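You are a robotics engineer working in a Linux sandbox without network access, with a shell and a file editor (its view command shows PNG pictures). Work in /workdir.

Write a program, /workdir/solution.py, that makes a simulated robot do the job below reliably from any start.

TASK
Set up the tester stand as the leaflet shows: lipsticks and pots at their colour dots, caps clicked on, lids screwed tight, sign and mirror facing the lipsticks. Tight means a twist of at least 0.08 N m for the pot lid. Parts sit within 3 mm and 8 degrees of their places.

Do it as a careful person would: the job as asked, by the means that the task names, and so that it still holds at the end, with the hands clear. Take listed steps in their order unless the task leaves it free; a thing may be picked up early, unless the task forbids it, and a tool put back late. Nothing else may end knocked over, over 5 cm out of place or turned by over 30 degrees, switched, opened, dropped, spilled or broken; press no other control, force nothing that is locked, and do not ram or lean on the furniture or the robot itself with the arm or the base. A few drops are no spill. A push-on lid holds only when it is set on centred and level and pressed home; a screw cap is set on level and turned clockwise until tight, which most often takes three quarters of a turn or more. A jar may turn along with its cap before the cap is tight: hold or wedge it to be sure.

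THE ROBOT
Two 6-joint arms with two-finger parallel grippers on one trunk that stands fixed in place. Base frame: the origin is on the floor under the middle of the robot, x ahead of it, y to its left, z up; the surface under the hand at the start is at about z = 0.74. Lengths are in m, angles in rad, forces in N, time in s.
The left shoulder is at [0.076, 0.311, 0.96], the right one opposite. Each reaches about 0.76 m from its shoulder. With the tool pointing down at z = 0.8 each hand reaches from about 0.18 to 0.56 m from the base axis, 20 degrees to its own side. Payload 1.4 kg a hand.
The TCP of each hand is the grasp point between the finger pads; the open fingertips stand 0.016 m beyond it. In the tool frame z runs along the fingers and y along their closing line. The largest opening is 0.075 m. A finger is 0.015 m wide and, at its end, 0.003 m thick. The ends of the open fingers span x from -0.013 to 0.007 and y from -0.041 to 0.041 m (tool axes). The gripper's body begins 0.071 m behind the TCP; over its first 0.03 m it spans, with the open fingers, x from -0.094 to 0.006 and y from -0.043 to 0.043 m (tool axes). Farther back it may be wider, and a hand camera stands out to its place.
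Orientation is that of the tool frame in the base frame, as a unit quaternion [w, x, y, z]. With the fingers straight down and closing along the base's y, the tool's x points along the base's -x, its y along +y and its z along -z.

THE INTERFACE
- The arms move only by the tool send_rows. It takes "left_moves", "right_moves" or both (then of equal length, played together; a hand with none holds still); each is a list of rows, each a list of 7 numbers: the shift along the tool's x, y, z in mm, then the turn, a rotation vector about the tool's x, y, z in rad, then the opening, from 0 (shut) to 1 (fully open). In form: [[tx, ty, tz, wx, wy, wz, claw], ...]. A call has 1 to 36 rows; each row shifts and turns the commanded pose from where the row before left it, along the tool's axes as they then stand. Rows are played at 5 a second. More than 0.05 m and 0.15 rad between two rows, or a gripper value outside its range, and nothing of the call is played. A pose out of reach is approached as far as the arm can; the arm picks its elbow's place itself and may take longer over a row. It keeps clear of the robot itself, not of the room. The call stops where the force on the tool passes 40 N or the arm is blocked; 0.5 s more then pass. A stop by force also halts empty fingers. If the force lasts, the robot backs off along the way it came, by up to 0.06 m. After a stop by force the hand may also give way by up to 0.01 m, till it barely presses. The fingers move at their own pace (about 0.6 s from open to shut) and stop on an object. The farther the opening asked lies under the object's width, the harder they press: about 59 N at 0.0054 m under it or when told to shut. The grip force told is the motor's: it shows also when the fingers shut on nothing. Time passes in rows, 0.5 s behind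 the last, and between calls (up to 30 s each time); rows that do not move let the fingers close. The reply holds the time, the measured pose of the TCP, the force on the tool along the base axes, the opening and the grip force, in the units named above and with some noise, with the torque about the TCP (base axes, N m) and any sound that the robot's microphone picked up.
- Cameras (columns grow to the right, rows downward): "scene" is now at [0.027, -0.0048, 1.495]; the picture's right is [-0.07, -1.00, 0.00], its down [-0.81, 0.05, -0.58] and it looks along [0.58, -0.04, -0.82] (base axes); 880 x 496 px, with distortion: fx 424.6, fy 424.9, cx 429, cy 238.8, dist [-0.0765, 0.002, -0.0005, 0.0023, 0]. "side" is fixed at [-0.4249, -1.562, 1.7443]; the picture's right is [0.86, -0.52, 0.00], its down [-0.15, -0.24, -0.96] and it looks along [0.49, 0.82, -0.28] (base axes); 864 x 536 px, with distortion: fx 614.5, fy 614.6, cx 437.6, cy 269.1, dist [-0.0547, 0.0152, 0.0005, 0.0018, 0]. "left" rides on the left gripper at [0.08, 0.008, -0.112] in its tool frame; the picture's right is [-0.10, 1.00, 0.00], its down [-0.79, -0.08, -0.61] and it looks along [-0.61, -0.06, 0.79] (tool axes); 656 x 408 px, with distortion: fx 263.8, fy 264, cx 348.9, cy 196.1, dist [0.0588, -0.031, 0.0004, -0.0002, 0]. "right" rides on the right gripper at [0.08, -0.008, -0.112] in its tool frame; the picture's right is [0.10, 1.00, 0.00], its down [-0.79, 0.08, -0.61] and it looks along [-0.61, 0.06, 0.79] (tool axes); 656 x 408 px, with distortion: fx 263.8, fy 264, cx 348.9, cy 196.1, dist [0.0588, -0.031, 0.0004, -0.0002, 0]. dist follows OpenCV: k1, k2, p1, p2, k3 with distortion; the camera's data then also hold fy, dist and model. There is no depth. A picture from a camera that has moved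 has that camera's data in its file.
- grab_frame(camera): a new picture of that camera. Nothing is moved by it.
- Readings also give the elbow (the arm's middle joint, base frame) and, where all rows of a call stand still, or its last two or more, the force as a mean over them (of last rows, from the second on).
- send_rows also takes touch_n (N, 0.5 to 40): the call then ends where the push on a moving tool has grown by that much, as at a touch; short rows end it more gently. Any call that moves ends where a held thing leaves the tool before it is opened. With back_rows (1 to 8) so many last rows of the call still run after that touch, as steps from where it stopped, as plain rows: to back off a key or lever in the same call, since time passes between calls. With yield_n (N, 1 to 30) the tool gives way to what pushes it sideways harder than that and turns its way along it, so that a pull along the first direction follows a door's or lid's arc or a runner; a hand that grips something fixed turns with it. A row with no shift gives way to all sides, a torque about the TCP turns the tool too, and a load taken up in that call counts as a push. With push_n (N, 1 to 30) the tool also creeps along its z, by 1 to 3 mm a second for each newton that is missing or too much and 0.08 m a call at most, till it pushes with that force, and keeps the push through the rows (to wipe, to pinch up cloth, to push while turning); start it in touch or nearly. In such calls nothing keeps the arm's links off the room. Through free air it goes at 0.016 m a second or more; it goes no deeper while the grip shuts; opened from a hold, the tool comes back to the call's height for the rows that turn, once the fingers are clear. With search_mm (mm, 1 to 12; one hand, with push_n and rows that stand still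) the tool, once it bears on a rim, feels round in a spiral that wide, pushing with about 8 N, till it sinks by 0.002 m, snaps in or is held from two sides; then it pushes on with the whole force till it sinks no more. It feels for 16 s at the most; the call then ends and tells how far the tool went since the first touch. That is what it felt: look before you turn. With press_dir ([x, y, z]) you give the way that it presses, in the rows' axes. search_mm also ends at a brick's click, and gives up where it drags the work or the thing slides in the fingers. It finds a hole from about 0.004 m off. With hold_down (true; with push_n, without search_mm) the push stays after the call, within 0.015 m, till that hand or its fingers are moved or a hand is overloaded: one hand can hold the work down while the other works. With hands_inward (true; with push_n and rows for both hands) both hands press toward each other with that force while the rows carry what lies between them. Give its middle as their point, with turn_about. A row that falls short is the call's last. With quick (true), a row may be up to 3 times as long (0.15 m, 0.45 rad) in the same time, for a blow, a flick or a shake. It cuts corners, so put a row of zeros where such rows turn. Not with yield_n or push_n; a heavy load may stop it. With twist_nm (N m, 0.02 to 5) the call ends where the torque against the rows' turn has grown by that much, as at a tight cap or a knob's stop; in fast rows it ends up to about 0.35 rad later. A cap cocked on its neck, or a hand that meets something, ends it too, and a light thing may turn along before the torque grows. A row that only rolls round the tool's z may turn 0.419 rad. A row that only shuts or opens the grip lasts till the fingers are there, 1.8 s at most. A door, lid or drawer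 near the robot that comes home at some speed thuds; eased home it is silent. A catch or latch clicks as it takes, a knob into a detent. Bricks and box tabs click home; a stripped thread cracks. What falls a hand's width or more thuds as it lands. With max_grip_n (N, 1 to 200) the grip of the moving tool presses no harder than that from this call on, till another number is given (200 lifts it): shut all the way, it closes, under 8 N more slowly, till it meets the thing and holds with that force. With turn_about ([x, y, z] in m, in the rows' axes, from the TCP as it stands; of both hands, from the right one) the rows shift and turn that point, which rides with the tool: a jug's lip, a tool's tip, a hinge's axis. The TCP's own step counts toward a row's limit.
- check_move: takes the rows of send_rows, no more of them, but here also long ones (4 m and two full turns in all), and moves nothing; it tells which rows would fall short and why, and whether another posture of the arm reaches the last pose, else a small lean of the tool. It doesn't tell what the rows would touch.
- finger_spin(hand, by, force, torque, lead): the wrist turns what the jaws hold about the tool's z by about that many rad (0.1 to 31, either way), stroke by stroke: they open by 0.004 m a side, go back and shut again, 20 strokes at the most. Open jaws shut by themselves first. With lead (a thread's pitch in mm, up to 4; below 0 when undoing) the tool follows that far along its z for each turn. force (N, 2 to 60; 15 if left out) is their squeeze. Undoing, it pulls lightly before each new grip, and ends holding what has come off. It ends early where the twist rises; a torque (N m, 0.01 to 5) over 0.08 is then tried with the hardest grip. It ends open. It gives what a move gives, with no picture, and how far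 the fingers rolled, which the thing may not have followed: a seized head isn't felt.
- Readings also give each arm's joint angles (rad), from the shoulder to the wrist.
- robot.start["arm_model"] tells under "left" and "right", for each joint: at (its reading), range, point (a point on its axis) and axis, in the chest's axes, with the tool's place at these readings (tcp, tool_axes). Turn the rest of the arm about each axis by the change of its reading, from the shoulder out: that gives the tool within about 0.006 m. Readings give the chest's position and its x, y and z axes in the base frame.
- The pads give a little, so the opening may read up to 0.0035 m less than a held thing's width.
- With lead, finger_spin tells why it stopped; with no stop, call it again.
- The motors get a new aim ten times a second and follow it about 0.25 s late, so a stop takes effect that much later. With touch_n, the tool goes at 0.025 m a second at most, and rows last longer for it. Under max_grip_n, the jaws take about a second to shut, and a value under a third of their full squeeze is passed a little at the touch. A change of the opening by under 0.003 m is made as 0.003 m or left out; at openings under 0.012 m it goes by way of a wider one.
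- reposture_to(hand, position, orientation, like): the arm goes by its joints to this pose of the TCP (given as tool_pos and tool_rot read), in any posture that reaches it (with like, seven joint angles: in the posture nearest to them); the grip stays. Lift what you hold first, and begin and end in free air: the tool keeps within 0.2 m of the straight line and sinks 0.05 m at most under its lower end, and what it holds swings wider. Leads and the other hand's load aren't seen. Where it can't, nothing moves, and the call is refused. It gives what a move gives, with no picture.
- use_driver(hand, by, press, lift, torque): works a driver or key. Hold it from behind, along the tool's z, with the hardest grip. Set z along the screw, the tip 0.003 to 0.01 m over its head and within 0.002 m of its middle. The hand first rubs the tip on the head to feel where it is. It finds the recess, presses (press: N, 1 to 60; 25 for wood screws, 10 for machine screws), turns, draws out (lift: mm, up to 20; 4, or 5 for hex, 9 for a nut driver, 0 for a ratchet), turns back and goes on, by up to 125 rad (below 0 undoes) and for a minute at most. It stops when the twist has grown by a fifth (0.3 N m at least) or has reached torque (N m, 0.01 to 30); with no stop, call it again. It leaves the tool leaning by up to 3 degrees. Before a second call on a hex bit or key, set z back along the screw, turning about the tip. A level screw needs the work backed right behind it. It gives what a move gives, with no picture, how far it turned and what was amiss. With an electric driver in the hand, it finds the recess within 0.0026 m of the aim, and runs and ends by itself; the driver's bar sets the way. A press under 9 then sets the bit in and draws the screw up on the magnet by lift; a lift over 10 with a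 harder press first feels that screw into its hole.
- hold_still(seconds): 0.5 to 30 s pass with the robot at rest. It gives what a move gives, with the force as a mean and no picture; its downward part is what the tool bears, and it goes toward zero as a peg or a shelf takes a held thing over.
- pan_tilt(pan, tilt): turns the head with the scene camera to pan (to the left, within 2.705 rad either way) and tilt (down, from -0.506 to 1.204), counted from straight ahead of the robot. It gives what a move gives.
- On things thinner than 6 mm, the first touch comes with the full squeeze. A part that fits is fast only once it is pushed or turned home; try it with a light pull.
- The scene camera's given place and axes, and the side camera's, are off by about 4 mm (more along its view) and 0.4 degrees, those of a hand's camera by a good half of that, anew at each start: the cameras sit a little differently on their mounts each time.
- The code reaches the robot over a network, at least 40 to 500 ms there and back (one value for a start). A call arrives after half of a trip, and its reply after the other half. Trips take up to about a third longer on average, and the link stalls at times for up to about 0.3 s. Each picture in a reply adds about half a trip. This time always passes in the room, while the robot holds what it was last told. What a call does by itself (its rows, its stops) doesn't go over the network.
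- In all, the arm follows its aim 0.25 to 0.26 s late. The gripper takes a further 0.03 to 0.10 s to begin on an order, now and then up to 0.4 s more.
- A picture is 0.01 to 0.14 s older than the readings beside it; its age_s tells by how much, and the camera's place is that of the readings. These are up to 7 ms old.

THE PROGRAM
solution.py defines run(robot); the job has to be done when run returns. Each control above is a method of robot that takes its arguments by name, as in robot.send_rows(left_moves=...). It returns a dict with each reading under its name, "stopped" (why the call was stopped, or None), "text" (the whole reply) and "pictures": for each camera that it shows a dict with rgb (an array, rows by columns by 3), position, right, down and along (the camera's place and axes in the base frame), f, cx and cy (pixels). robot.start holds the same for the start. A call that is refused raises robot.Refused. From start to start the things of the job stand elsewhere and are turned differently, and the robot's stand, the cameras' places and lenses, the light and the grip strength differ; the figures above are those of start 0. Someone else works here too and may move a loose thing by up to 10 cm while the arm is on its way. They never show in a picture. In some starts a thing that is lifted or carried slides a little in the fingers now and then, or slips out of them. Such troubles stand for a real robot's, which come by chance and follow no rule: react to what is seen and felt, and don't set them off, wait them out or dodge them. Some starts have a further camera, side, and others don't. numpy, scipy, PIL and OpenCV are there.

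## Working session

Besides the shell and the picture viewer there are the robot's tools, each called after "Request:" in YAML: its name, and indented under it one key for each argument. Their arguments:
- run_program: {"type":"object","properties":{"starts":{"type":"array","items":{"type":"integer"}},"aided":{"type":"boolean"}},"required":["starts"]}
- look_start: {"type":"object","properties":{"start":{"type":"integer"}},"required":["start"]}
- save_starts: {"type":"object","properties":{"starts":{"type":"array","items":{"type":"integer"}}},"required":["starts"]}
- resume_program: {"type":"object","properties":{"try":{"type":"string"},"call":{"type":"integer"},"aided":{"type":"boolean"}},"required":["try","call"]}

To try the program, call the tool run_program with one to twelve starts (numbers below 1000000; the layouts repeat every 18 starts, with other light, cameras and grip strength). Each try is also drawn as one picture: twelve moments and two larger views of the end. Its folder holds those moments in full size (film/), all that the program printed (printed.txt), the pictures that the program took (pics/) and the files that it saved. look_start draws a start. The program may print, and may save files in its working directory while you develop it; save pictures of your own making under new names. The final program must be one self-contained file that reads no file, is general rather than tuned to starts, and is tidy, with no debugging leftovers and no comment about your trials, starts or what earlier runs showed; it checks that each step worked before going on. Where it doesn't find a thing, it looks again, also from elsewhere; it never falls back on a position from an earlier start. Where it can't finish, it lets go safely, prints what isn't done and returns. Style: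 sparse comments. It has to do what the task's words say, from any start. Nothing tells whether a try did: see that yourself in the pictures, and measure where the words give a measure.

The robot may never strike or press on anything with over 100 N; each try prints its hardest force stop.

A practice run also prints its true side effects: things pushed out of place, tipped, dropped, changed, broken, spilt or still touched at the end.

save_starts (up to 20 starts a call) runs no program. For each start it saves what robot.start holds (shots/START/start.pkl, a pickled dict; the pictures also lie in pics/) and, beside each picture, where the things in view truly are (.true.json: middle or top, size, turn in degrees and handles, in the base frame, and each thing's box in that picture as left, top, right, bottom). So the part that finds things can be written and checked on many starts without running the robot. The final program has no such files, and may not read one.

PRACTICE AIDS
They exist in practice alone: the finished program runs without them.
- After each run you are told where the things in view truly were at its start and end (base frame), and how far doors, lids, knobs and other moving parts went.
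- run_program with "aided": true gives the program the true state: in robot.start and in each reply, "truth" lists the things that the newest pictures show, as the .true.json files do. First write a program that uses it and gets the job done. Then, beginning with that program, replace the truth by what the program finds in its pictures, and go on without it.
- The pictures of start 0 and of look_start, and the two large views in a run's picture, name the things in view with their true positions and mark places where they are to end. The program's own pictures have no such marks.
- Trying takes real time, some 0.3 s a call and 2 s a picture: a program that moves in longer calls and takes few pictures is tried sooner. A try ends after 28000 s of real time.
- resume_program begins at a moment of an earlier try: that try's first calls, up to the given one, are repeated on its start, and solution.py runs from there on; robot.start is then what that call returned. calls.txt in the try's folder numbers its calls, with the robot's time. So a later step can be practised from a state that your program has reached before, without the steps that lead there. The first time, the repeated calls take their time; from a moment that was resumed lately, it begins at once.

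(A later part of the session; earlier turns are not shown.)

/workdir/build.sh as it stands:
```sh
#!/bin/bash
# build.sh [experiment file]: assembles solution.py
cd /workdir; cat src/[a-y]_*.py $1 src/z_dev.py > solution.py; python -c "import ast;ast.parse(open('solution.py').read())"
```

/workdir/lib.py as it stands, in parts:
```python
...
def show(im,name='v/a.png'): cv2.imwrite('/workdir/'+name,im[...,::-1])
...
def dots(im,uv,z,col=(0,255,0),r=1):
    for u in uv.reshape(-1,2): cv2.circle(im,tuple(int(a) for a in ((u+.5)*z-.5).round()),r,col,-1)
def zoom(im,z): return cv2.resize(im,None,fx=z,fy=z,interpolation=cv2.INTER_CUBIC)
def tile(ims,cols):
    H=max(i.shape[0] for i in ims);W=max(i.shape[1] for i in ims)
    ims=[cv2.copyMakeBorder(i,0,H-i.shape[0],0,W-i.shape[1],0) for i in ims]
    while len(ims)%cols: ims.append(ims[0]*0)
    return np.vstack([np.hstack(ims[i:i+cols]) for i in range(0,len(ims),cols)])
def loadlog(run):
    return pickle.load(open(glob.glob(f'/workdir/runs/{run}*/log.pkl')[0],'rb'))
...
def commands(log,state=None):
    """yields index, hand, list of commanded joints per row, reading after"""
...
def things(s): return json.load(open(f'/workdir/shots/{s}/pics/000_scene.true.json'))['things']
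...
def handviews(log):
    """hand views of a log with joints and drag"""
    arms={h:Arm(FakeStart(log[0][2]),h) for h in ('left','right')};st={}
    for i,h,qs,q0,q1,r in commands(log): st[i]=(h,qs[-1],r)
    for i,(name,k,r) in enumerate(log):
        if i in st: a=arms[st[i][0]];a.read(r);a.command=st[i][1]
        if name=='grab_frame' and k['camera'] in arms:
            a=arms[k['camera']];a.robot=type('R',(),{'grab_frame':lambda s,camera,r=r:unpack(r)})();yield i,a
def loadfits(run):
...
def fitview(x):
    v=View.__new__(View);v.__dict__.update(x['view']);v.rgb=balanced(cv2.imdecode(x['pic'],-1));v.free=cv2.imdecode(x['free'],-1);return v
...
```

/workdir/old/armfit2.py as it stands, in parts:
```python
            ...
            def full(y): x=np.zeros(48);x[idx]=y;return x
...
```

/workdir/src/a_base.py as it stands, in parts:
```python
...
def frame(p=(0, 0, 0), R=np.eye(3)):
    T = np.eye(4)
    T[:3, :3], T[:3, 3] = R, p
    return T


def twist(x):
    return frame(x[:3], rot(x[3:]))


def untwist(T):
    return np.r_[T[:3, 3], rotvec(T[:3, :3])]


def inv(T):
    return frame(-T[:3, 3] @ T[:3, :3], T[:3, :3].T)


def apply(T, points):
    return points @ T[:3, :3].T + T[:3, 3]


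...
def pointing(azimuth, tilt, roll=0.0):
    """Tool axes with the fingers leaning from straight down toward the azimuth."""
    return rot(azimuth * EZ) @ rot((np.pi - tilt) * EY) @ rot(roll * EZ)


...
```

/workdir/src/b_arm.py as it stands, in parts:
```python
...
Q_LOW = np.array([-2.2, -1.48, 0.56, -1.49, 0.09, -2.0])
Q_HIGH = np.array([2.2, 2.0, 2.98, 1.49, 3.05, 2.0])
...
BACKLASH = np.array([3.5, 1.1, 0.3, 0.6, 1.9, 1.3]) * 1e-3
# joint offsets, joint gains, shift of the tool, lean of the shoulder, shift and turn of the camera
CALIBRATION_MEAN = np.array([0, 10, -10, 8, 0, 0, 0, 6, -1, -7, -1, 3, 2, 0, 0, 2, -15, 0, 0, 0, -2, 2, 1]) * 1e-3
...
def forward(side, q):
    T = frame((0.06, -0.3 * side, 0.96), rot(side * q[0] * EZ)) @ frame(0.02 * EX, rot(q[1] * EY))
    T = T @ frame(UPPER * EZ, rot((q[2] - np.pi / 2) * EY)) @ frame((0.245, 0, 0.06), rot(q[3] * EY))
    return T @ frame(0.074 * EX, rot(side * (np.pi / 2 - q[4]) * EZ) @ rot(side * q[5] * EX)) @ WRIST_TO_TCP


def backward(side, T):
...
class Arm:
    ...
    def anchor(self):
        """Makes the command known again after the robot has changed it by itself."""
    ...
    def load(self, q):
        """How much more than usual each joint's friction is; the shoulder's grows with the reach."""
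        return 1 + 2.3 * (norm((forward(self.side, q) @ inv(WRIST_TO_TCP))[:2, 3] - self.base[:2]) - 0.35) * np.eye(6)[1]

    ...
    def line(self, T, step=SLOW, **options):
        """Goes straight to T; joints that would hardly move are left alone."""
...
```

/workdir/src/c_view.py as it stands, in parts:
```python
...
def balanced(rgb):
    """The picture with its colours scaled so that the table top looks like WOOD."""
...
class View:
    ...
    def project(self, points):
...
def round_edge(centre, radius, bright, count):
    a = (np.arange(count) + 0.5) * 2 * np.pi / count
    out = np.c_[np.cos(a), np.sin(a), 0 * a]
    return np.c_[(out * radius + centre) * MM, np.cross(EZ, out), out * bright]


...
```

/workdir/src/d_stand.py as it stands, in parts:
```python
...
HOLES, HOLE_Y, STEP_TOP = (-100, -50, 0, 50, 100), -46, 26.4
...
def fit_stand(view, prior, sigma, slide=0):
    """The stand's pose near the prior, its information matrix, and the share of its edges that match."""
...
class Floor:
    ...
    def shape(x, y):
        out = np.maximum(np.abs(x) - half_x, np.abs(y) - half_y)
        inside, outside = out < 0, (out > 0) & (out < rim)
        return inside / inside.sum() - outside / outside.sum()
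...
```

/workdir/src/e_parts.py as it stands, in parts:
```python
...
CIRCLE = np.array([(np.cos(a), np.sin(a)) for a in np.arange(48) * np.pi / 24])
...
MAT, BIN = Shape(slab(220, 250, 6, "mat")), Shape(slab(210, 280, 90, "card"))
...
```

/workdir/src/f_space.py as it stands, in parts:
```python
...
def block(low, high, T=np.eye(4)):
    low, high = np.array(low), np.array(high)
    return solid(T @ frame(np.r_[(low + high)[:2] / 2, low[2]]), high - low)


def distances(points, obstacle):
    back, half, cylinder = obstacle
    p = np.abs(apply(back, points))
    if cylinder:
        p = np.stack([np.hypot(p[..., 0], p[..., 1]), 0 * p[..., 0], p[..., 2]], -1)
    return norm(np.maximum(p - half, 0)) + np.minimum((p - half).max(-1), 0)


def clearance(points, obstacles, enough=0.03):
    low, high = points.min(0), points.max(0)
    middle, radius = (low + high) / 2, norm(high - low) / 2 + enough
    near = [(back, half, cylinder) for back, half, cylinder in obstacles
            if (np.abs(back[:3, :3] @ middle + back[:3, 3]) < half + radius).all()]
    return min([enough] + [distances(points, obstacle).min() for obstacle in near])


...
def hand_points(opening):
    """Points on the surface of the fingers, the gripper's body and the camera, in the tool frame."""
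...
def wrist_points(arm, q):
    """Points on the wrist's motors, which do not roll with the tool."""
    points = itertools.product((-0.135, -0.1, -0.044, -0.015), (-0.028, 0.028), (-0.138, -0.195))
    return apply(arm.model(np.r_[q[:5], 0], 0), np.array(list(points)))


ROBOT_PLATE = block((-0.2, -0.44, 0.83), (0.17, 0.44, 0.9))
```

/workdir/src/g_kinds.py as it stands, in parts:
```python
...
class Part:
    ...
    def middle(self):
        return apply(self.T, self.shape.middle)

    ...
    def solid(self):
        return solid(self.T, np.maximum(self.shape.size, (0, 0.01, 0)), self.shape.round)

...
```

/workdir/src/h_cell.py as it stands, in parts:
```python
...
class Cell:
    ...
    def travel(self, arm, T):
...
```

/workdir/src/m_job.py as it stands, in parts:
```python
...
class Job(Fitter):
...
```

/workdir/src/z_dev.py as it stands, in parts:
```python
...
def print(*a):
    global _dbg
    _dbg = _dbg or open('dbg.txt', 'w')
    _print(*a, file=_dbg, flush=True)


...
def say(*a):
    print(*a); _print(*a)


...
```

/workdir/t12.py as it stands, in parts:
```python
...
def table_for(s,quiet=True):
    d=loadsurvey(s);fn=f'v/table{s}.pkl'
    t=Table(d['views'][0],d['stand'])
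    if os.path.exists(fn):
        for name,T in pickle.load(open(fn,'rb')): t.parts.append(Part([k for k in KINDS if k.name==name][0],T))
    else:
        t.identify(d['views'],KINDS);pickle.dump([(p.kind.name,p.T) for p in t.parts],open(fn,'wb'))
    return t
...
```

View /workdir/v/a.png

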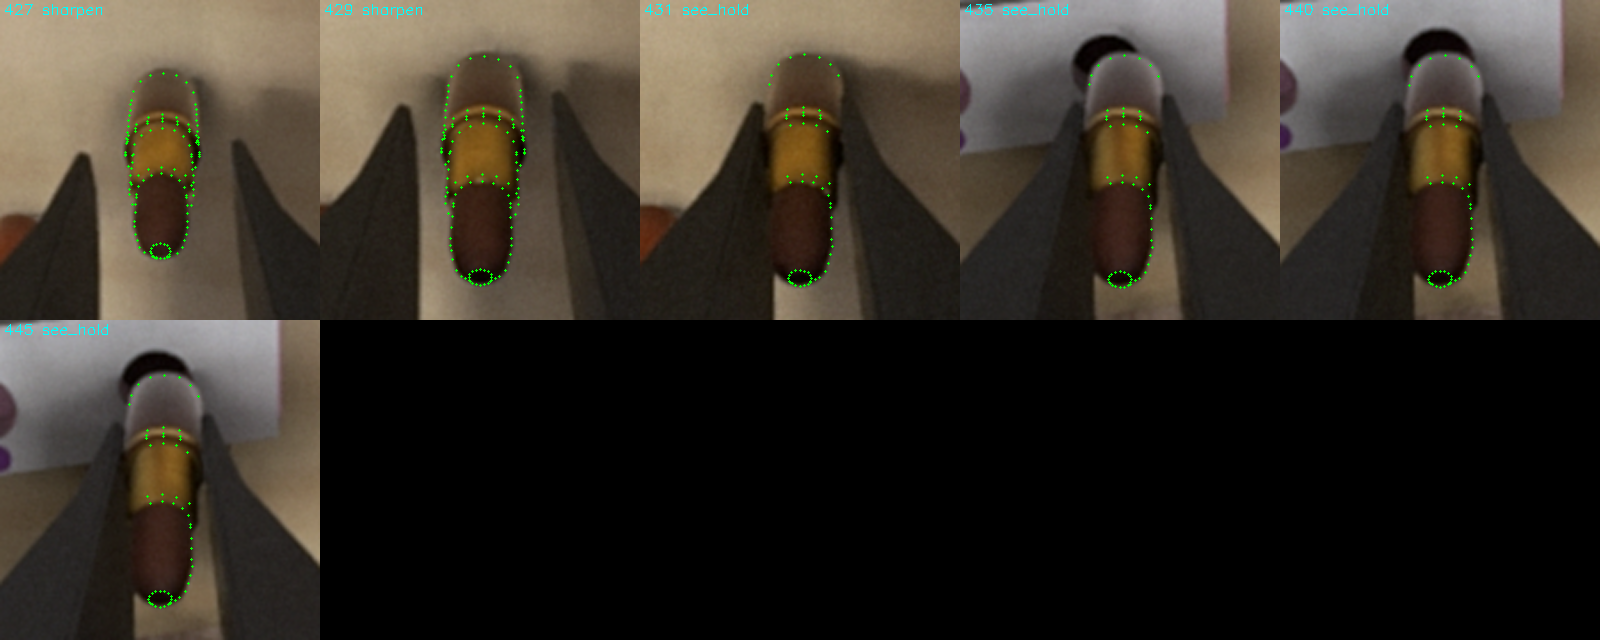

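```bash
cd /workdir; cat > t.py <<'E'
from lib import *
log=loadlog('038_start7')
for i,h,qs,q0,q1,r in commands(log):
    if 434<=i<=444:
        print(i,len(qs)-1,'cmd-q0',((qs[1:]-q0)*1e3).round()[[len(qs)//2-1,-1]].tolist(),'moved',((q1-q0)*1e3).round(),np.round(r['left_tool_pos'],4),r['left_force'])
    if i==438: print(q1,forward(-1,q1))
    if i>444: break
st=pickle.load(open('runs/038_start7/c0419.state','rb'))
print(st['table']['stand'])
F=[x for x in loadfits('038_start7') if x['call'] in(435,440)]
ims=[]
for x in F:
    v=fitview(x);im=zoom(v.rgb,1.2);T=fit_stand(v,st['table']['stand'],(0.004, 0.004, 0.002, 0.005, 0.005, 0.02),0)[0];print(T[:3,3])
    for X in HOLES: dots(im,v.project(apply(T,round_edge((X,HOLE_Y,STEP_TOP),9.8,1,24)[:,:3])),1.2)
    ims.append(im)
show(tile(ims,2))
E
python t.py; grep -n "tester stand" runs/038_start7/printed.txt | head -3
```

```text
434 9 cmd-q0 [[102.0, 113.0, 30.0, -140.0, 16.0, -182.0], [103.0, 132.0, 97.0, -227.0, 26.0, -172.0]] moved [ 102.  107.   79. -207.   16. -176.] [ 0.2732 -0.1744  0.8241] [-0.4, -0.5, 2.7]
436 5 cmd-q0 [[6.0, 33.0, 25.0, -36.0, -16.0, -18.0], [6.0, 39.0, 37.0, -53.0, -19.0, -22.0]] moved [  2.  12.  26. -35.  -9. -12.] [ 0.2705 -0.1743  0.8123] [0.6, 0.9, 1.4]
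437 4 cmd-q0 [[-6.0, 31.0, 16.0, -27.0, 15.0, 15.0], [-6.0, 41.0, 24.0, -45.0, 18.0, 18.0]] moved [ -5.  14.   7. -21.   2.   3.] [ 0.2732 -0.1734  0.8045] [-1.2, 1.5, 3.7]
438 9 cmd-q0 [[-1.0, 31.0, 20.0, 25.0, 7.0, 15.0], [-1.0, 35.0, 23.0, -27.0, 14.0, 15.0]] moved [ 1. -0.  2. -2.  2.  6.] [ 0.2728 -0.1734  0.8042] [-0.1, -1.2, 5.9]
[ 1.2239  0.8936  1.2668  0.815   1.5587 -1.923 ] [[ 0.9989 -0.01    0.0449  0.2729]
 [-0.0027 -0.9872 -0.1597 -0.1734]
 [ 0.0459  0.1594 -0.9861  0.8041]
 [ 0.      0.      0.      1.    ]]
439 5 cmd-q0 [[7.0, -51.0, -34.0, 48.0, 12.0, -14.0], [8.0, -63.0, -47.0, 74.0, 14.0, -18.0]] moved [  3. -21. -33.  65.   0.  -7.] [ 0.2712 -0.1728  0.8212] [0.0, -0.8, -4.2]
441 4 cmd-q0 [[-6.0, 29.0, 19.0, -32.0, 14.0, 14.0], [-8.0, 35.0, 33.0, -60.0, 15.0, 14.0]] moved [ -4.  13.  11. -34.   7.   3.] [ 0.2749 -0.1738  0.8133] [0.5, -0.5, 1.3]
442 4 cmd-q0 [[6.0, 28.0, 22.0, -32.0, -16.0, -14.0], [7.0, 34.0, 37.0, -55.0, -19.0, -15.0]] moved [  5.   9.  19. -31.  -9.  -2.] [ 0.2712 -0.1755  0.8048] [-0.2, 0.7, 4.3]
443 9 cmd-q0 [[2.0, 29.0, 21.0, 25.0, -20.0, -13.0], [2.0, 33.0, 25.0, -27.0, -12.0, -13.0]] moved [ 1.  1. -0. -0.  0. -1.] [ 0.2708 -0.1756  0.8044] [0.1, -1.4, 7.0]
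444 5 cmd-q0 [[-7.0, -51.0, -34.0, 47.0, 16.0, -12.0], [-10.0, -64.0, -47.0, 74.0, 17.0, -13.0]] moved [ -7. -25. -27.  59.   5.  -4.] [ 0.2745 -0.1721  0.8218] [-1.3, 0.1, -2.5]
[[-0.0037  1.      0.      0.3289]
 [-1.     -0.0037  0.     -0.0523]
 [ 0.      0.      1.      0.74  ]
 [ 0.      0.      0.      1.    ]]
[ 0.3265 -0.0534  0.74  ]
[ 0.328  -0.0536  0.7406]
1:The tester stand is set up.
```

View /workdir/v/a.png

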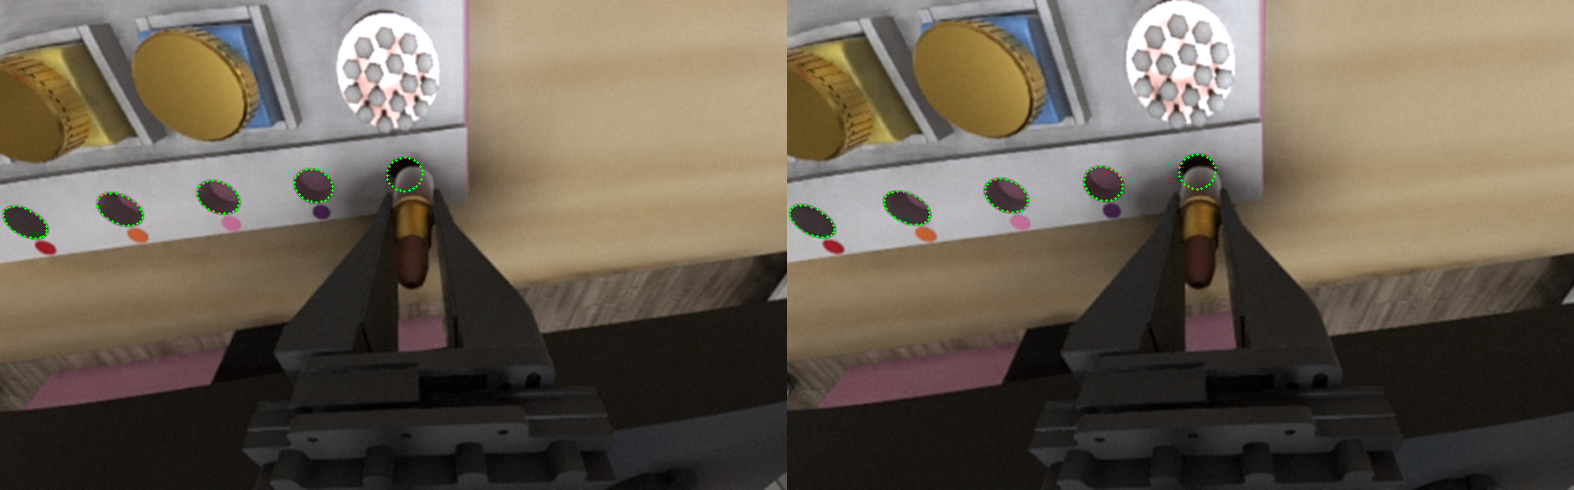

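```bash
cd /workdir; cat > exp/e40.py <<'E'


def run(robot):
    import pickle
    job = Job(robot)
    arm = job.arms["left"]
    arm.anchor()
    job.travel(arm, frame((0.38, 0.2, 0.95), pointing(-0.3, 0.1)))
    rng, out = np.random.default_rng(1), []
    near = [ROBOT_PLATE, block((-0.05, 0.22, 0.9), (0.13, 0.38, 1.2)), block((-0.1, -0.1, 0.9), (0.1, 0.1, 1.5))]
    while len(out) < 900:
        T = frame(rng.uniform((0.18, -0.22, 0.75), (0.42, 0.5, 1.0)), pointing(rng.uniform(-3.14, 3.14), rng.uniform(0, 1.05), rng.uniform(-3.14, 3.14)))
        q = backward(-1, T)
        if q is None or (q < Q_LOW).any() or (q > Q_HIGH).any():
            continue
        gap = clearance(np.vstack([apply(T, hand_points(0.03)), wrist_points(arm, q)]), near, 0.1)
        if not -0.02 < gap < 0.07:
            continue
        rows, at = [], arm.aim
        for t in (0.25, 0.5, 0.75, 0.9, 1):
            row = untwist(inv(at) @ forward(-1, arm.command + (q - arm.command) * t))
            at = at @ twist(row)
            rows.append([*(row * (1e3, 1e3, 1e3, 1, 1, 1)).tolist(), 0.4])
        out.append((q, robot.robot.check_move(left_moves=rows)["text"]))
    pickle.dump(out, open("self.pkl", "wb"))
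    for q, text in out[:6]:
        say(text[:400])
E
./build.sh exp/e40.py
```

```text
(no output)
```

Request:
run_program:
  starts: [0]

```text
start 0: the program ran to its end; ended at 108 s after 902 calls; force stops 0; side effects: none; picture: runs/039_start0/film.png
truly, at the start (base frame, m): tester stand middle [0.519, -0.083, 0.76], turned -86.0 degrees; tester lipstick middle [0.53, 0.165, 0.78], turned -90.0 degrees; tester lipstick middle [0.346, 0.301, 0.774], turned 80.0 degrees; tester lipstick middle [0.47, 0.115, 0.78], turned -90.0 degrees; tester lipstick middle [0.53, 0.215, 0.78], turned -90.0 degrees; tester lipstick middle [0.369, 0.204, 0.774], turned 170.0 degrees; cream pot middle [0.491, -0.428, 0.764], turned 50.0 degrees; cream pot middle [0.461, -0.271, 0.764], turned 135.0 degrees; cream pot middle [0.475, -0.37, 0.764], turned -90.0 degrees; swab cup middle [0.65, -0.292, 0.78], turned -179.0 degrees; tester sign middle [0.655, 0.19, 0.796], turned -90.0 degrees; tester mirror middle [0.655, -0.415, 0.796], turned -90.0 degrees; lipstick cap middle [0.602, 0.295, 0.756], turned 79.0 degrees; lipstick cap middle [0.6, 0.223, 0.756], turned 100.0 degrees; lipstick cap middle [0.568, 0.17, 0.756], turned -78.0 degrees; lipstick cap middle [0.576, 0.113, 0.756], turned -125.0 degrees
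truly, at the end (base frame, m): tester stand middle [0.519, -0.083, 0.76], turned -86.0 degrees; tester lipstick middle [0.53, 0.165, 0.78], turned -90.0 degrees; tester lipstick middle [0.346, 0.301, 0.774], turned 80.0 degrees; tester lipstick middle [0.47, 0.115, 0.78], turned -90.0 degrees; tester lipstick middle [0.53, 0.215, 0.78], turned -90.0 degrees; tester lipstick middle [0.369, 0.204, 0.774], turned 170.0 degrees; cream pot middle [0.491, -0.428, 0.764], turned 50.0 degrees; cream pot middle [0.461, -0.271, 0.764], turned 135.0 degrees; cream pot middle [0.475, -0.37, 0.764], turned -90.0 degrees; swab cup middle [0.65, -0.292, 0.78], turned -179.0 degrees; tester sign middle [0.655, 0.19, 0.796], turned -90.0 degrees; tester mirror middle [0.655, -0.415, 0.796], turned -90.0 degrees; lipstick cap middle [0.602, 0.295, 0.756], turned 79.0 degrees; lipstick cap middle [0.6, 0.223, 0.756], turned 100.0 degrees; lipstick cap middle [0.568, 0.17, 0.756], turned -78.0 degrees; lipstick cap middle [0.576, 0.113, 0.756], turned -125.0 degrees
every row is in reach
every row is in reach
every row is in reach
every row is in reach
every row is in reach
left hand would fall short: row 5 (row 5: the arm would meet the robot's body; short by 0.026 m and 0.087 rad; no clear posture reaches the last pose from here)
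```

```bash
cd /workdir; cat > t.py <<'E'
from lib import *
import re,collections
from scipy.optimize import minimize
D=pickle.load(open('runs/039_start0/self.pkl','rb'))
Q=[];Y=[]
for q,t in D:
    if t.startswith('every'): Q.append(q);Y.append(0)
    elif "body" in t and 'row 5' in t: Q.append(q);Y.append(1)
Q=np.array(Q);Y=np.array(Y);print(len(Y),Y.sum(),collections.Counter(re.sub(r'[\d.]+','',t)[:90] for q,t in D if not t.startswith('every') and 'body' not in t).most_common(4))
W=np.array(list(itertools.product((-0.135, -0.1, -0.044, -0.015), (-0.028, 0.028), (-0.138, -0.195))))
H=hand_points(0.03)
P=np.array([np.vstack([apply(forward(-1,q),H),apply(forward(-1,np.r_[q[:5],0]),W)]) for q in Q])
dp=distances(P,ROBOT_PLATE);ds=distances(P,block((-0.05, 0.24, 0.9), (0.11, 0.36, 1.25)))
g1,g2=dp.min(1),ds.min(1)
for lo in np.arange(-0.02,0.08,0.01):
    m=(g1>=lo)&(g1<lo+.01)&(g2>0.06);m2=(g2>=lo)&(g2<lo+.01)&(g1>0.04)
    print(round(lo,2),'plate',Y[m].sum(),m.sum(),' shoulder',Y[m2].sum(),m2.sum())
for i in np.where((Y==1)&(g1>0.02)&(g2>0.03))[0][:25]: print(g1[i].round(3),g2[i].round(3),P[i][dp[i].argmin()].round(3),np.vstack([H,W])[dp[i].argmin()].round(3),Q[i].round(2))
E
python t.py
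```

```text
892 48 []
-0.02 plate 15 33  shoulder 0 0
-0.01 plate 17 72  shoulder 0 0
0.0 plate 4 55  shoulder 0 5
0.01 plate 0 73  shoulder 0 7
0.02 plate 0 73  shoulder 0 13
0.03 plate 0 74  shoulder 0 14
0.04 plate 0 89  shoulder 0 14
0.05 plate 0 80  shoulder 0 17
0.06 plate 0 86  shoulder 0 24
0.07 plate 0 18  shoulder 0 28
```

```bash
cd /workdir; cat >> t.py <<'E'
print('---')
for i in np.where((Y==1)&(g1>0.005))[0][:25]: print(g1[i].round(3),g2[i].round(3),P[i][ds[i].argmin()].round(3),np.vstack([H,W])[ds[i].argmin()].round(3),Q[i].round(2))
print(np.sort(g2[Y==0])[:20].round(3))
for q in ([0.6,0.04,2.58,0.69,2.13,-1.2],[0.52,-0.25,2.38,1.13,2.22,0.1],[1.25,0.97,0.99,1.09,1.56,-1.92]):
    p=np.vstack([apply(forward(-1,q),H),apply(forward(-1,np.r_[q[:5],0]),W)]);d=distances(p,ROBOT_PLATE);print(d.min(),p[d.argmin()],distances(p,block((-0.05, 0.24, 0.9), (0.11, 0.36, 1.25))).min())
E
python t.py | sed -n '/---/,$p'
```

```text
---
0.027 0.0 [0.11  0.358 0.986] [-0.075  0.05  -0.075] [-0.82 -0.18  2.42  1.46  1.15  1.28]
0.006 0.067 [0.149 0.186 0.92 ] [ 0.104  0.02  -0.104] [0.26 0.55 2.29 0.85 1.54 0.74]
0.007 0.145 [0.208 0.139 0.865] [-0.013  0.05  -0.075] [0.56 0.71 2.05 0.96 1.   1.17]
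[0.    0.    0.    0.    0.001 0.001 0.001 0.003 0.005 0.005 0.008 0.009 0.009 0.009 0.009 0.01  0.01  0.011 0.012 0.013]
0.0023247130997746668 [0.1723 0.2006 0.8786] 0.07132423571091792
0.04042361474403379 [0.2074 0.3167 0.9152] -0.02348439658592559
-0.0035968299691108707 [ 0.1664 -0.2228  0.8953] 0.3683587038470561
```

```bash
cd /workdir; cat t12.py; cat src/d_stand.py | sed -n 1,60p
```

```text
from lib import *
import builtins
def table_for(s,quiet=True):
    d=loadsurvey(s);fn=f'v/table{s}.pkl'
    t=Table(d['views'][0],d['stand'])
    if os.path.exists(fn):
        for name,T in pickle.load(open(fn,'rb')): t.parts.append(Part([k for k in KINDS if k.name==name][0],T))
    else:
        t.identify(d['views'],KINDS);pickle.dump([(p.kind.name,p.T) for p in t.parts],open(fn,'wb'))
    return t
if __name__=='__main__':
  for s in map(int,sys.argv[1:]):
    t=table_for(s);t.place_stand(upright(.335,-.05 if s!=11 else -.01,TABLE,-np.pi/2))
    arms={h:Arm(FakeStart(start(0)),h) for h in('left','right')};out=[];t0=time.time()
    for seats in STEPS:
        seats=list(seats);fails=0
        while seats and fails<len(seats):
            seat=seats[0];arm=arms[seat.kind.hand]
            plans=[(Planner(t,arm,p).plan(seat),p) for p in t.loose(seat.kind)]
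            plans=sorted([x for x in plans if x[0]],key=lambda x:x[0][0])
            if not plans and seat.kind is SWAB_CUP and t.loose(THE_MIRROR)[0].T[0,3]>.5:
                t.loose(THE_MIRROR)[0].T=t.stand@STEPS[-1][0].T;out.append('PARK');continue
            if not plans: seats.append(seats.pop(0));fails+=1;continue
            plan,p=plans[0];o=seat.kind.name.split()[0][:4]
            for k in range(5):
                cost,g,goal,final=plan;o+=f"({np.degrees(np.arctan2(-g.square[2,0],-g.square[2,2])):.0f}"+('E' if g.width>.04 else '')+(f"p{np.degrees(g.skew):.0f}" if g.skew else '')+('n' if g.opening-g.width<.01 else '')+f" {cost:.1f})"
                p.T=goal
                if final: p.T=t.stand@seat.T;p.seat=seat;break
                plan=Planner(t,arm,p).plan(seat)
                if not plan: o+='STUCK';break
            out+=[o]*('(0 0.' not in o[:10]);seats.pop(0);fails=0
        out+=['NO:'+x.kind.name for x in seats]
    print('>',s,round(time.time()-t0),*out,flush=True)
# ---------------------------------------------------------------- the stand, in mm of its own frame

HOLES, HOLE_Y, STEP_TOP = (-100, -50, 0, 50, 100), -46, 26.4
POCKETS, RING, POCKET_Y, DECK, POCKET_TOP = (-98, -34, 30), 98, 10, 20, 34
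RAILS, SLOT_Y, RAIL_TOP = ((-128.1, 32.2), (41, 131)), 63.4, 40


def stand_model():
    edges = [box_edge(-135, 135, -68.1, -24.2, STEP_TOP, -1, 30, 8),
             round_edge((RING, POCKET_Y, POCKET_TOP), 17.4, 1, 24),
             round_edge((RING, POCKET_Y, POCKET_TOP), 21.4, -1, 24)]
    boxes = [((-135, -68.1, 0), (135, -24.2, STEP_TOP)), ((-140, -75, 0), (140, 75, 6)),
             ((-135, -24, 0), (135, 55, DECK))]
    for x in HOLES:
        edges += [round_edge((x, HOLE_Y, STEP_TOP), 10, 1, 20), round_edge((x, -61.9, STEP_TOP), 4.7, 1, 10)]
    for x in POCKETS:
        edges.append(round_edge((x, POCKET_Y, DECK + 0.3), 4.6, 1, 10))
        for half, bright in ((18.8, 1), (23.1, -1)):
            edges.append(box_edge(x - half, x + half, POCKET_Y - half, POCKET_Y + half, POCKET_TOP, bright, 7, 7))
        for u, v in ((-21, 0), (21, 0), (0, -21), (0, 21)):
            a, b = (2.1, 23.1) if u else (23.1, 2.1)
            boxes.append(((x + u - a, POCKET_Y + v - b, 0), (x + u + a, POCKET_Y + v + b, POCKET_TOP)))
    for x0, x1 in RAILS:
        count = int((x1 - x0) / 8)
        edges += [box_edge(x0, x1, 55.5, 72.9, RAIL_TOP, -1, count, 4),
                  box_edge(x0 + 4.1, x1 - 4.1, 60.9, 65.8, RAIL_TOP, 1, count, 2)]
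        boxes.append(((x0, 55.5, 0), (x1, 72.9, RAIL_TOP)))
    return np.vstack(edges), np.array(boxes) * MM


STAND_EDGES, STAND_BOXES = stand_model()
STAND_OUTLINE = np.array([((-140, -75, 0), (140, 75, 7)), ((-135, -68, 0), (135, 55, STEP_TOP)),
                          ((-121, -13, 0), (120, 33, POCKET_TOP)), ((-128, 55, 0), (131, 73, RAIL_TOP))]) * MM


def fit_fingers(view):
    """The tool's pose as its fingers show it, with the information matrix and the share of edges that match."""
    inner = np.array([[4, 0, 16], [-4.9, 0, 16], [-12.2, 0, 8], [-18.7, 0, 0], [-24.9, 0, -10], [-32.5, 0, -22]])
    outer = np.array([[6, 2.9, 15], [6.6, 4.3, 5], [7.1, 5.6, -5], [7.6, 7.3, -15], [8.1, 11, -25]])
    tip = np.array([[6, 0.5, 16], [6, 1.3, 16]])
    edges = []
    for side in (-1, 1):
        for line, bright in ((inner, -side * EY), (outer, side * EY), (tip, EZ)):
            line = (line + (view.width / MM / 2 + 0.4) * EY) * (1, side, 1)
            edges += [straight_edge(a, b, bright, 4) for a, b in zip(line, line[1:])]
    edges = np.vstack(edges)
    view.free[:] = 1
    T, shift = slide_edges(view, edges, [shifted(view.tool, view.T[:3, 2] * d) for d in np.arange(-9, 10, 3) * MM], 20)
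    T = shifted(T, view.T[:3, :2] @ (shift / view.f * 0.145))
    return fit_edges([(view, edges)], T, view.tool, firmness([0.004] * 3 + [0.006] * 3), (4, 3, 2, 1.5, 1.5))


def stand_edges_in(view, T):
    points = STAND_EDGES[:, :3]
    return STAND_EDGES[view.sees(apply(T, points)) & ~behind_boxes(points, apply(inv(T), view.T[:3, 3]), STAND_BOXES)]


def fit_stand(view, prior, sigma, slide=0):
    """The stand's pose near the prior, its information matrix, and the share of its edges that match."""
    T, reaches = prior, (3, 2, 1.5, 1.5)
```

```bash
cd /workdir; cat > t.py <<'E'
from lib import *
from t12 import table_for
ims=[]
for s,names in ((3,['swab cup']),(9,['swab cup']),(17,['swab cup']),(8,['pink lipstick']),(13,['brown lipstick']),(10,['cap']),(11,['cap']),(16,['cap'])):
    t=table_for(s);side=names[0]=='swab cup'
    Z=1300;x0,x1=0.42,0.76;yc=t.mats[side][1,3]
    im=np.full((int((x1-x0)*Z),int(.32*Z),3),230,np.uint8)
    def px(p): return np.c_[(yc+.16-p[:,1])*Z,(x1-p[:,0])*Z].astype(np.int32)
    def box(o,col):
        back,half,cyl=o;T=inv(back)
        c=np.array([(*(half[0]*u),z) for u in CIRCLE for z in(-half[2],half[2])]) if cyl else np.array(list(itertools.product((-1,1),repeat=3)))*half
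        cv2.fillConvexPoly(im,cv2.convexHull(px(apply(T,c))),col)
    for m in t.mats: box(solid(m,MAT.size),(170,170,180))
    for o in t.fixed[1:]: box(o,(150,120,80))
    for p in sorted(t.parts,key=lambda p:p.middle()[2]):
        box(p.solid(),(220,40,40) if p.kind.name in names else (60,60,200))
        c=px(apply(p.T,np.array([[0,0,0],[0,0,p.shape.size[2]]])));cv2.line(im,tuple(map(int,c[0])),tuple(map(int,c[1])),(255,255,255),1);cv2.circle(im,tuple(map(int,c[0])),3,(255,255,0),-1)
        if p.kind.name in names: print(s,p.kind.name,p.middle().round(3),p.T[:3,2].round(2))
    cv2.putText(im,str(s),(5,20),0,.7,(0,0,0),2);ims.append(im)
show(tile(ims,4))
E
python t.py | grep -v found; python t12.py 3 9 17 8 13 10 11 16 | grep ">"
```

```text
3 swab cup [ 0.681 -0.223  0.756] [1.  0.1 0. ]
17 swab cup [ 0.724 -0.221  0.756] [1. 0. 0.]
8 pink lipstick [0.496 0.047 0.761] [ 0.38 -0.85  0.36]
13 brown lipstick [0.395 0.19  0.749] [-1.  0.  0.]
10 cap [0.63  0.072 0.75 ] [-0.52 -0.85  0.  ]
10 cap [0.581 0.276 0.756] [0.81 0.58 0.  ]
10 cap [0.579 0.21  0.756] [ 0.39 -0.92  0.  ]
10 cap [0.571 0.161 0.756] [0.87 0.5  0.  ]
10 cap [0.505 0.082 0.756] [0.62 0.78 0.  ]
11 cap [0.511 0.167 0.75 ] [-0.46  0.89  0.  ]
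11 cap [0.566 0.229 0.756] [ 0.66 -0.75  0.  ]
11 cap [0.534 0.271 0.768] [0. 0. 1.]
11 cap [0.532 0.327 0.768] [0. 0. 1.]
11 cap [0.533 0.378 0.768] [0. 0. 1.]
16 cap [0.604 0.282 0.756] [0.99 0.12 0.  ]
16 cap [0.51  0.101 0.756] [0.58 0.81 0.  ]
16 cap [0.579 0.109 0.756] [-0.96 -0.3   0.  ]
16 cap [0.6   0.214 0.756] [1. 0. 0.]
16 cap [0.59  0.157 0.768] [0. 0. 1.]
> 3 60 PARK NO:swab cup cap(-90 1.3)(-45 3.0)(0 0.0) cap(90p11 2.1)(-45 3.0)(0 0.0) cap(-45 2.8)(0 0.2) cap(-90p11 2.8)(-45 3.0)(0 0.3) sign(0p12 1.7)
> 9 40 PARK NO:swab cup red(10 0.9) purp(10 0.9) cap(20 0.9) cap(20 1.1) cap(90 2.2)(-45 2.9)(0 0.0) cap(-80p11 2.4)(-45 2.9)(0 0.1) cap(-90p11 2.4)(-45 2.9)(0 0.4) sign(0p26 2.9)
> 17 31 PARK NO:swab cup red(5 0.7) oran(-80 2.0)(55 3.3)(0 0.5) purp(5 0.7) cap(5 0.2) cap(20 0.7) cap(-90p26 2.5)(55 3.2)(0 0.0) cap(-45 2.6)(0 0.1) cap(-45 2.9)(0 0.4) sign(0p20 2.4)
> 8 55 lid(25 1.9)(0 0.0) PARK swab(130p11 4.0)(55 2.9)(0 0.0) red(15 1.1) purp(5 0.7) brow(5 1.1) NO:pink lipstick cap(15 0.5) cap(20 0.8) cap(20 0.8) cap(135Ep11 2.5)(-45 2.9)(0 0.1) cap(-110p11 2.8)(-45 2.9)(0 0.5) sign(0p24 2.7)
> 13 46 lid(30 2.2)(0 0.0) swab(30n 2.1) red(10 0.9) oran(-90 1.2)(55 3.3)(0 0.7) pink(5 0.7) purp(10 0.9) NO:brown lipstick cap(-20 1.4) cap(-90 2.1)(55 3.2)(5 0.2) cap(-90 2.7)(55 3.2)(5 0.2) cap(-45 2.9)(5 0.2) cap(-60p11 3.3)(55 3.1)(5 0.6) mirr(0p24 2.8) sign(0p26 2.9)
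> 10 42 lid(0 1.3) swab(30 1.2) red(10 0.9) purp(10 0.9) cap(-90 1.4)(-45 3.0)(0 0.0) cap(-90p11 2.0)(-45 3.0)(0 0.0) cap(110 2.2)(55 2.9)(0 0.0) cap(120 2.7)(55 2.9)(0 0.1) NO:cap mirr(0p20 2.4) sign(0p26 2.9)
> 11 61 gree(0 1.0) swab(-60p11 3.6)(55 3.2)(0 0.1) oran(-90 1.4)(55 3.5)(0 0.6) cap(10 0.5) cap(-90n 1.5)(55 3.3)(0 0.1) NO:cap mirr(0p6 1.2) sign(0p8 1.3)
> 16 73 lid(0 1.0) swab(100 2.2)(55 2.7)(0 0.0) purp(15 1.0) cap(20 0.9) cap(-90 1.4)(-45 2.9)(0 0.0) cap(-45 3.0)(0 0.0) NO:cap NO:cap mirr(0p20 2.5) sign(0p24 2.8)
```

View /workdir/v/a.png

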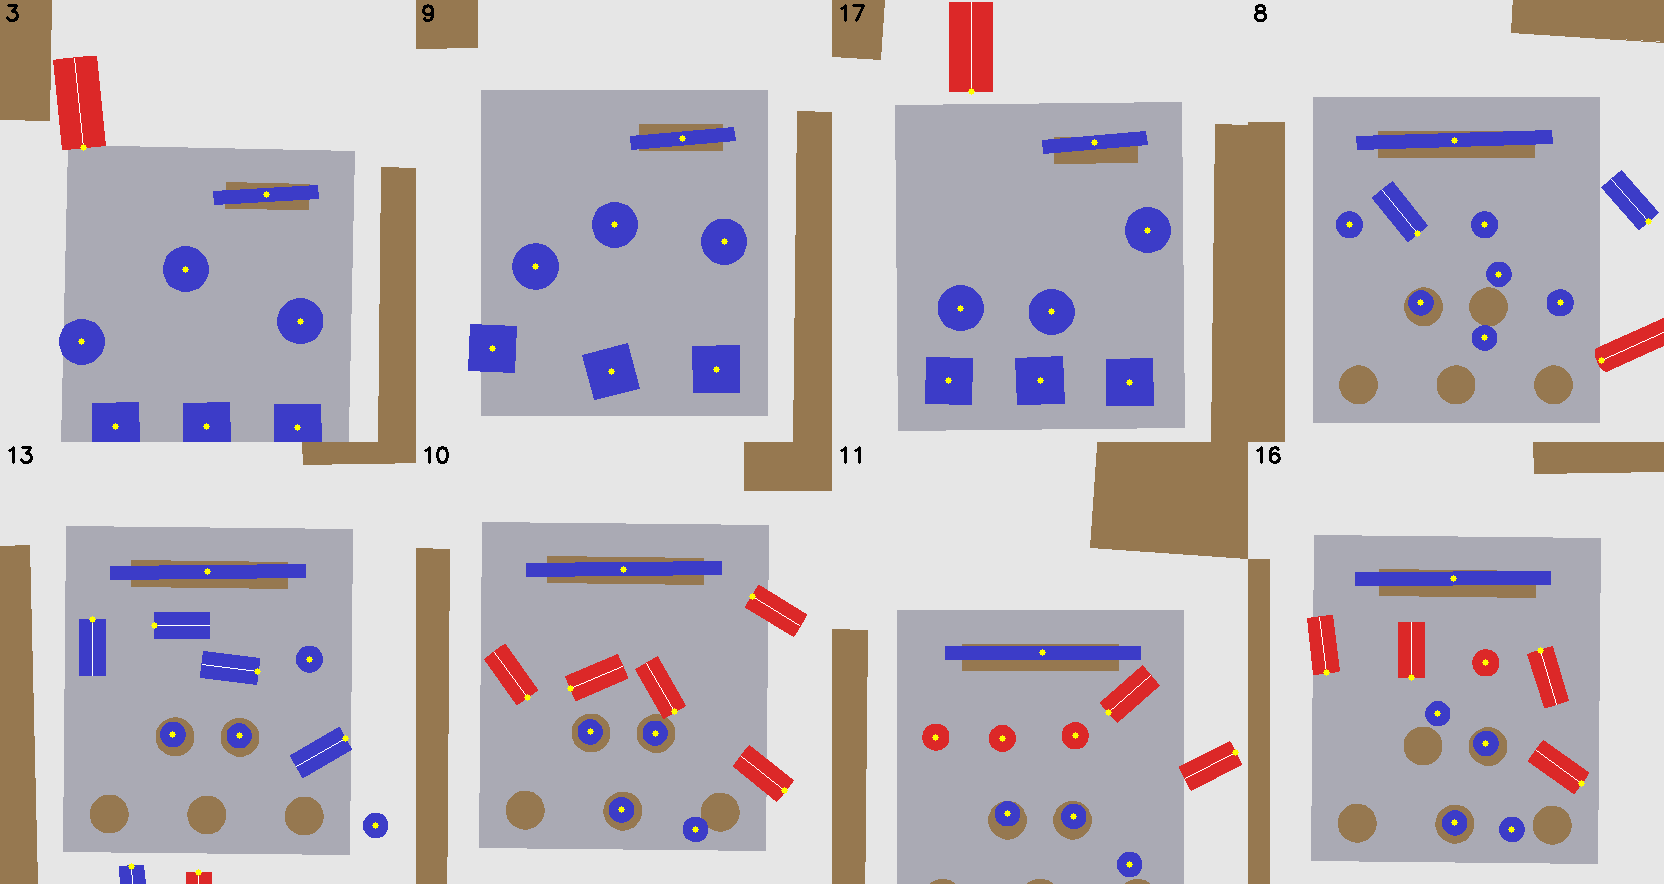

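```bash
cd /workdir; for s in 0 1 2 4 6 7; do echo "-- $s"; awk '/===== (mirror|sign)/{p=1} /===== (cap|swab)/{p=0} p' runs/038_start$s/dbg.txt | grep -E "=====|plate 0|touch|shoved|end |home|RETRY|REFUSED|seated" | sed -E 's/\] \[.*//; s/ +/ /g; s/=====//' | tr '\n' ' ' | sed -E 's/ (mirror|sign) (left|right)/\n\1/g; s/shoved/s/g; s/spot plate [0-9.]+ \[[^]]*\]//g' ; echo; done | cut -c1-900; python - <<'E'
from lib import *
print([t for t in things(9) if 'cup' in t['name']])
E
```

```text
-- 0

mirror call 1010 1722.6  plate 0.9 [ 0.2 0. -0.1 1.2 -36. 2.1]  touch [ 2.7 4.4 -4.2  s [ 0.9 4.9 -2.6  s [ 1.4 8.1 -6.6  s [ 0.8 7.2 -11.3  s [ 1.2 5.5 -11.1  end [ 0.9 1.6 -12.7  home [ 1.2 0.1 -20.9 seated mirror 0.4 [-0.2 0. -0.7 
sign call 1043 1774.8  plate 0.79 [-0.1 0.1 -0.1 0.4 38.5 -5.5]  touch [ 1.5 -5.1 -4.4  s [ 0.7 -5.3 -4.8  s [ 0.3 -5.5 -7.3  s [-0.2 -6.2 -9.7  s [-0. -5.1 -9.4  end [ 1.3 -0.8 -11.2  home [ 0.9 0.9 -18.5 seated sign 0.26 [-0.2 0. -0.8 
-- 1

mirror call 875 1614.5  plate 0.89 [ 0.1 -0. -0. 0.7 -16.3 -0.5]  touch [ 2.3 4.5 -4.7  s [-1.1 4.8 -2.8  s [-2.5 4.8 -3.3  s [-2.8 4.5 -3.8  s [-2.4 4.5 -3.7 RETRY plate 0.95 [ 0. -0.1 0.2 1.8 -18.5 -0.9]  touch [ 2.8 4.2 -4.9  s [ 1. 5.1 -3.9  s [ 1. 7.1 -7.1  s [ 0.1 6.5 -11.7  s [ 0.6 6.1 -11.5  end [ 1.1 2.2 -11.7  home [ 0.8 1.3 -22.7 seated mirror 0.46 [-0.2 -0.1 0.5 
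sign call 925 1687.6  plate 0.68 [ 0.1 0.1 -0.1 1.8 -4.4 -4. ]  touch [ 3.3 -4.4 2.9  s [-0.1 -5.2 -3.5  s [ 0.1 -6.5 -6.4  s [-0.3 -8.1 -9.9  s [ 0.7 -8. -9.8  end [ 1.4 -3.5 -12.5  home [ 1.8 1.2 -4.5 RETRY REFUSED send_rows row 1 steps farther than a row can; nothing moved REFUSED send_rows row 1 steps farther than a row can; nothing moved 
-- 2

mirror call 1190 1995.3  plate 0.9 [ -0. 0. 0.1 -1.2 -15.8 2. ]  touch [ 2.8 4.8 -6.5  s [ 1.1 5.9 -4.2  s [ 1.4 8.1 -5.7  s [ 0.2 7.3 -9.6  s [ 2. 7.5 -8.3  end [ 1.3 2.3 -13.1  home [ 1.5 0.1 -22.5 seated mirror 0.46 [-0.4 -0. -2.  
sign call 1227 2054.0  plate 0.74 [ 0. 0. -0.1 -1.4 2.7 -1.3]  touch [ 2.3 -4.7 -5.   s [ 0.7 -5.2 -5.7  s [ 0.3 -10.4 -6.1  s [ 0.1 -8.8 -9.5  s [ 0.6 -6.4 -8.8  end [ 2. -3. -12.2  home [ 0.9 -2.2 -19.9 seated sign 0.47 [-0.2 0. -0.3 
-- 4

mirror call 828 1510.7  plate 0.95 [ 0. 0.1 -0.1 -1.8 -23.8 4.1]  touch [ 1.5 5.1 -6.1  s [-0.1 4.7 -4.1  s [ 0.1 8.3 -6.4  s [ -0.4 6.8 -10.7  s [-0.2 5.2 -9.7  end [ -0. 2.6 -12.5  home [ -0.1 1.2 -23.  seated mirror 0.52 [-0.2 -0. -1.7 
sign call 865 1578.0  plate 0.58 [ 0. -0. 0. -1.1 -0.5 0.4]  touch [ 2.2 -5.3 -6.5  s [ 0.5 -5.2 -6.9  s [ 0.4 -6.9 -7.4  s [ -0.1 -6.9 -11.5  s [ 0.9 -6.2 -10.1  end [ 1.7 -1.5 -15.3  home [ 1.4 -0.3 -20.9 seated sign 0.35 [-0.3 0.1 -2.  
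-- 6

mirror call 810 1326.0  plate 0.8 [-0.1 0.1 0. 3.4 -5.8 2.2]  touch [ 3.2 4.5 -4.4  s [ 1.1 5. -2.9  s [ 1.4 8.4 -4.6  s [ 1.2 7.4 -7.9  s [ 1.9 7.3 -7.7  end [ 2.3 1.7 -10.3  home [ 2. 0.3 -20.6 seated mirror 0.46 [-0.3 -0.1 -2.1 
sign call 848 1382.0  plate 0.79 [ 0. 0.1 -0.2 -1.6 -0.8 -4.6]  touch [ 0.9 -2.2 -4.7  s [-0.2 -2.4 -4.6  s [-0.6 -2.9 -8.1  s [ -1.4 -2.1 -13.4  s [ -1. -1.6 -12.5  end [ 0.7 -1.2 -10.   home [ 0.4 -0.8 -18.3 seated sign 0.42 [-0.4 0.1 -0.7 
-- 7

mirror call 1229 2253.9  plate 0.74 [ 0.1 0.1 -0.1 0.9 -20.3 2.1]  touch [ 2.4 3.4 -6.5  s [ 1. 5.3 -4.   s [ 1.3 7.6 -7.2  s [ 0.7 6.5 -11.1  s [ 1.1 5.8 -11.4  end [ 1.5 1.3 -10.6  home [ 1.2 -0. -21.8 seated mirror 0.47 [-0.3 -0.1 -1.6 
sign call 1266 2314.0  plate 0.42 [ 0. 0. -0. 0.5 -1. -0.7]  touch [ 3.2 -4.2 -4.6  s [-5.4 -5.4 -3.1  s [-11.5 -4.2 -11.1  s [-10.2 -4.6 -12.8  s [ -9.7 -2.9 -14.1  end [ -8.8 3.4 -12.4  home [-10.1 4.3 -22.  seated sign 0.07 [ 0. -0. 0.4 
[{'name': 'swab cup', 'centre': [0.702, -0.467, 0.774], 'size': [0.034, 0.034, 0.069], 'yaw': 42.0, 'tilt': 0, 'foot_top_z': [0.74, 0.809], 'box': [597, 157, 614, 166]}]
```

```bash
cd /workdir; grep -n -B3 -A3 SLID runs/038_start0/dbg.txt | grep -E "SLID|hold|down|touch|hover" | cut -c1-110 | sed -E 's/([0-9]\.[0-9]{3})[0-9]+/\1/g'; cat > t.py <<'E'
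from lib import *
log=loadlog('038_start0');ims=[]
for lo,hi in ((244,262),(434,451),(744,765),(860,877),(967,984)):
    g=[i for i in range(lo,hi) if log[i][0]=='grab_frame' and (log[i][2].get('left_gripper_force',0)>5 or log[i][2].get('right_gripper_force',0)>5 or max(log[i-1][2].get('left_gripper_force',0),log[i-1][2].get('right_gripper_force',0))>5)]
    print(g)
    col=[]
    for i in g[:2]:
        im=balanced(cv2.imdecode(list(log[i][2]['pictures'].values())[0]['rgb'],-1))[90:260,260:430];im=zoom(im,1.7);cv2.putText(im,str(i),(5,20),0,.6,(0,255,255),2);col.append(im)
    ims.append(tile(col,1))
show(tile(ims,5))
E
python t.py
```

```text
134-hold 0.35 [ 0.5 -0.   0.   0.  -0.2  0. ]
135-hold 0.4 [-0.6  0.  -0.1  0.   0.   0. ]
137:SLID 0.013 0.0 0.434 0.344 0.347 0.402
138-hold 0.43 [-0.  -0.   0.   0.  -0.1  0. ]
140-    hover [ 0.6 -1.   1.1] [-1.  3. -0.] [-0.7  0.3 -3.2] 0.034
208-hold 0.21 [ 0.7  0.  -0.5  0.  -0.3  0.1]
209:SLID 0.019 0.0 0.146 0.079 0.138 0.182
210-hold 0.13 [-0. -0. -0. -0.  0. -0.]
211-down [ 1.7  2.9 -0.8  2.9  2.3 11.5]
390-hold 0.36 [-2.8 -0.   2.8 -0.   0.  -0. ]
391:SLID 0.012 -0.002 0.436 0.219 0.148 0.362
392-down [ 0.5  0.7 -1.1  6.8 -4.5  1.4]
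457-hold 0.22 [-0.  0. -0.  0. -0.  0.]
458:SLID 0.016 -0.002 0.344 0.169 0.017 0.332
459-down [-0.9  0.1 -3.6  2.2  5.5  1. ]
526-hold 0.36 [-0.  0.  0.  0.  0. -0.]
527:SLID 0.019 -0.003 0.368 0.235 0.141 0.360
528-down [-1.8  0.9 -0.7  0.6  9.5  2.7]
[254, 257, 259]
[444, 447]
[758, 761]
[869, 873]
[977, 980]
```

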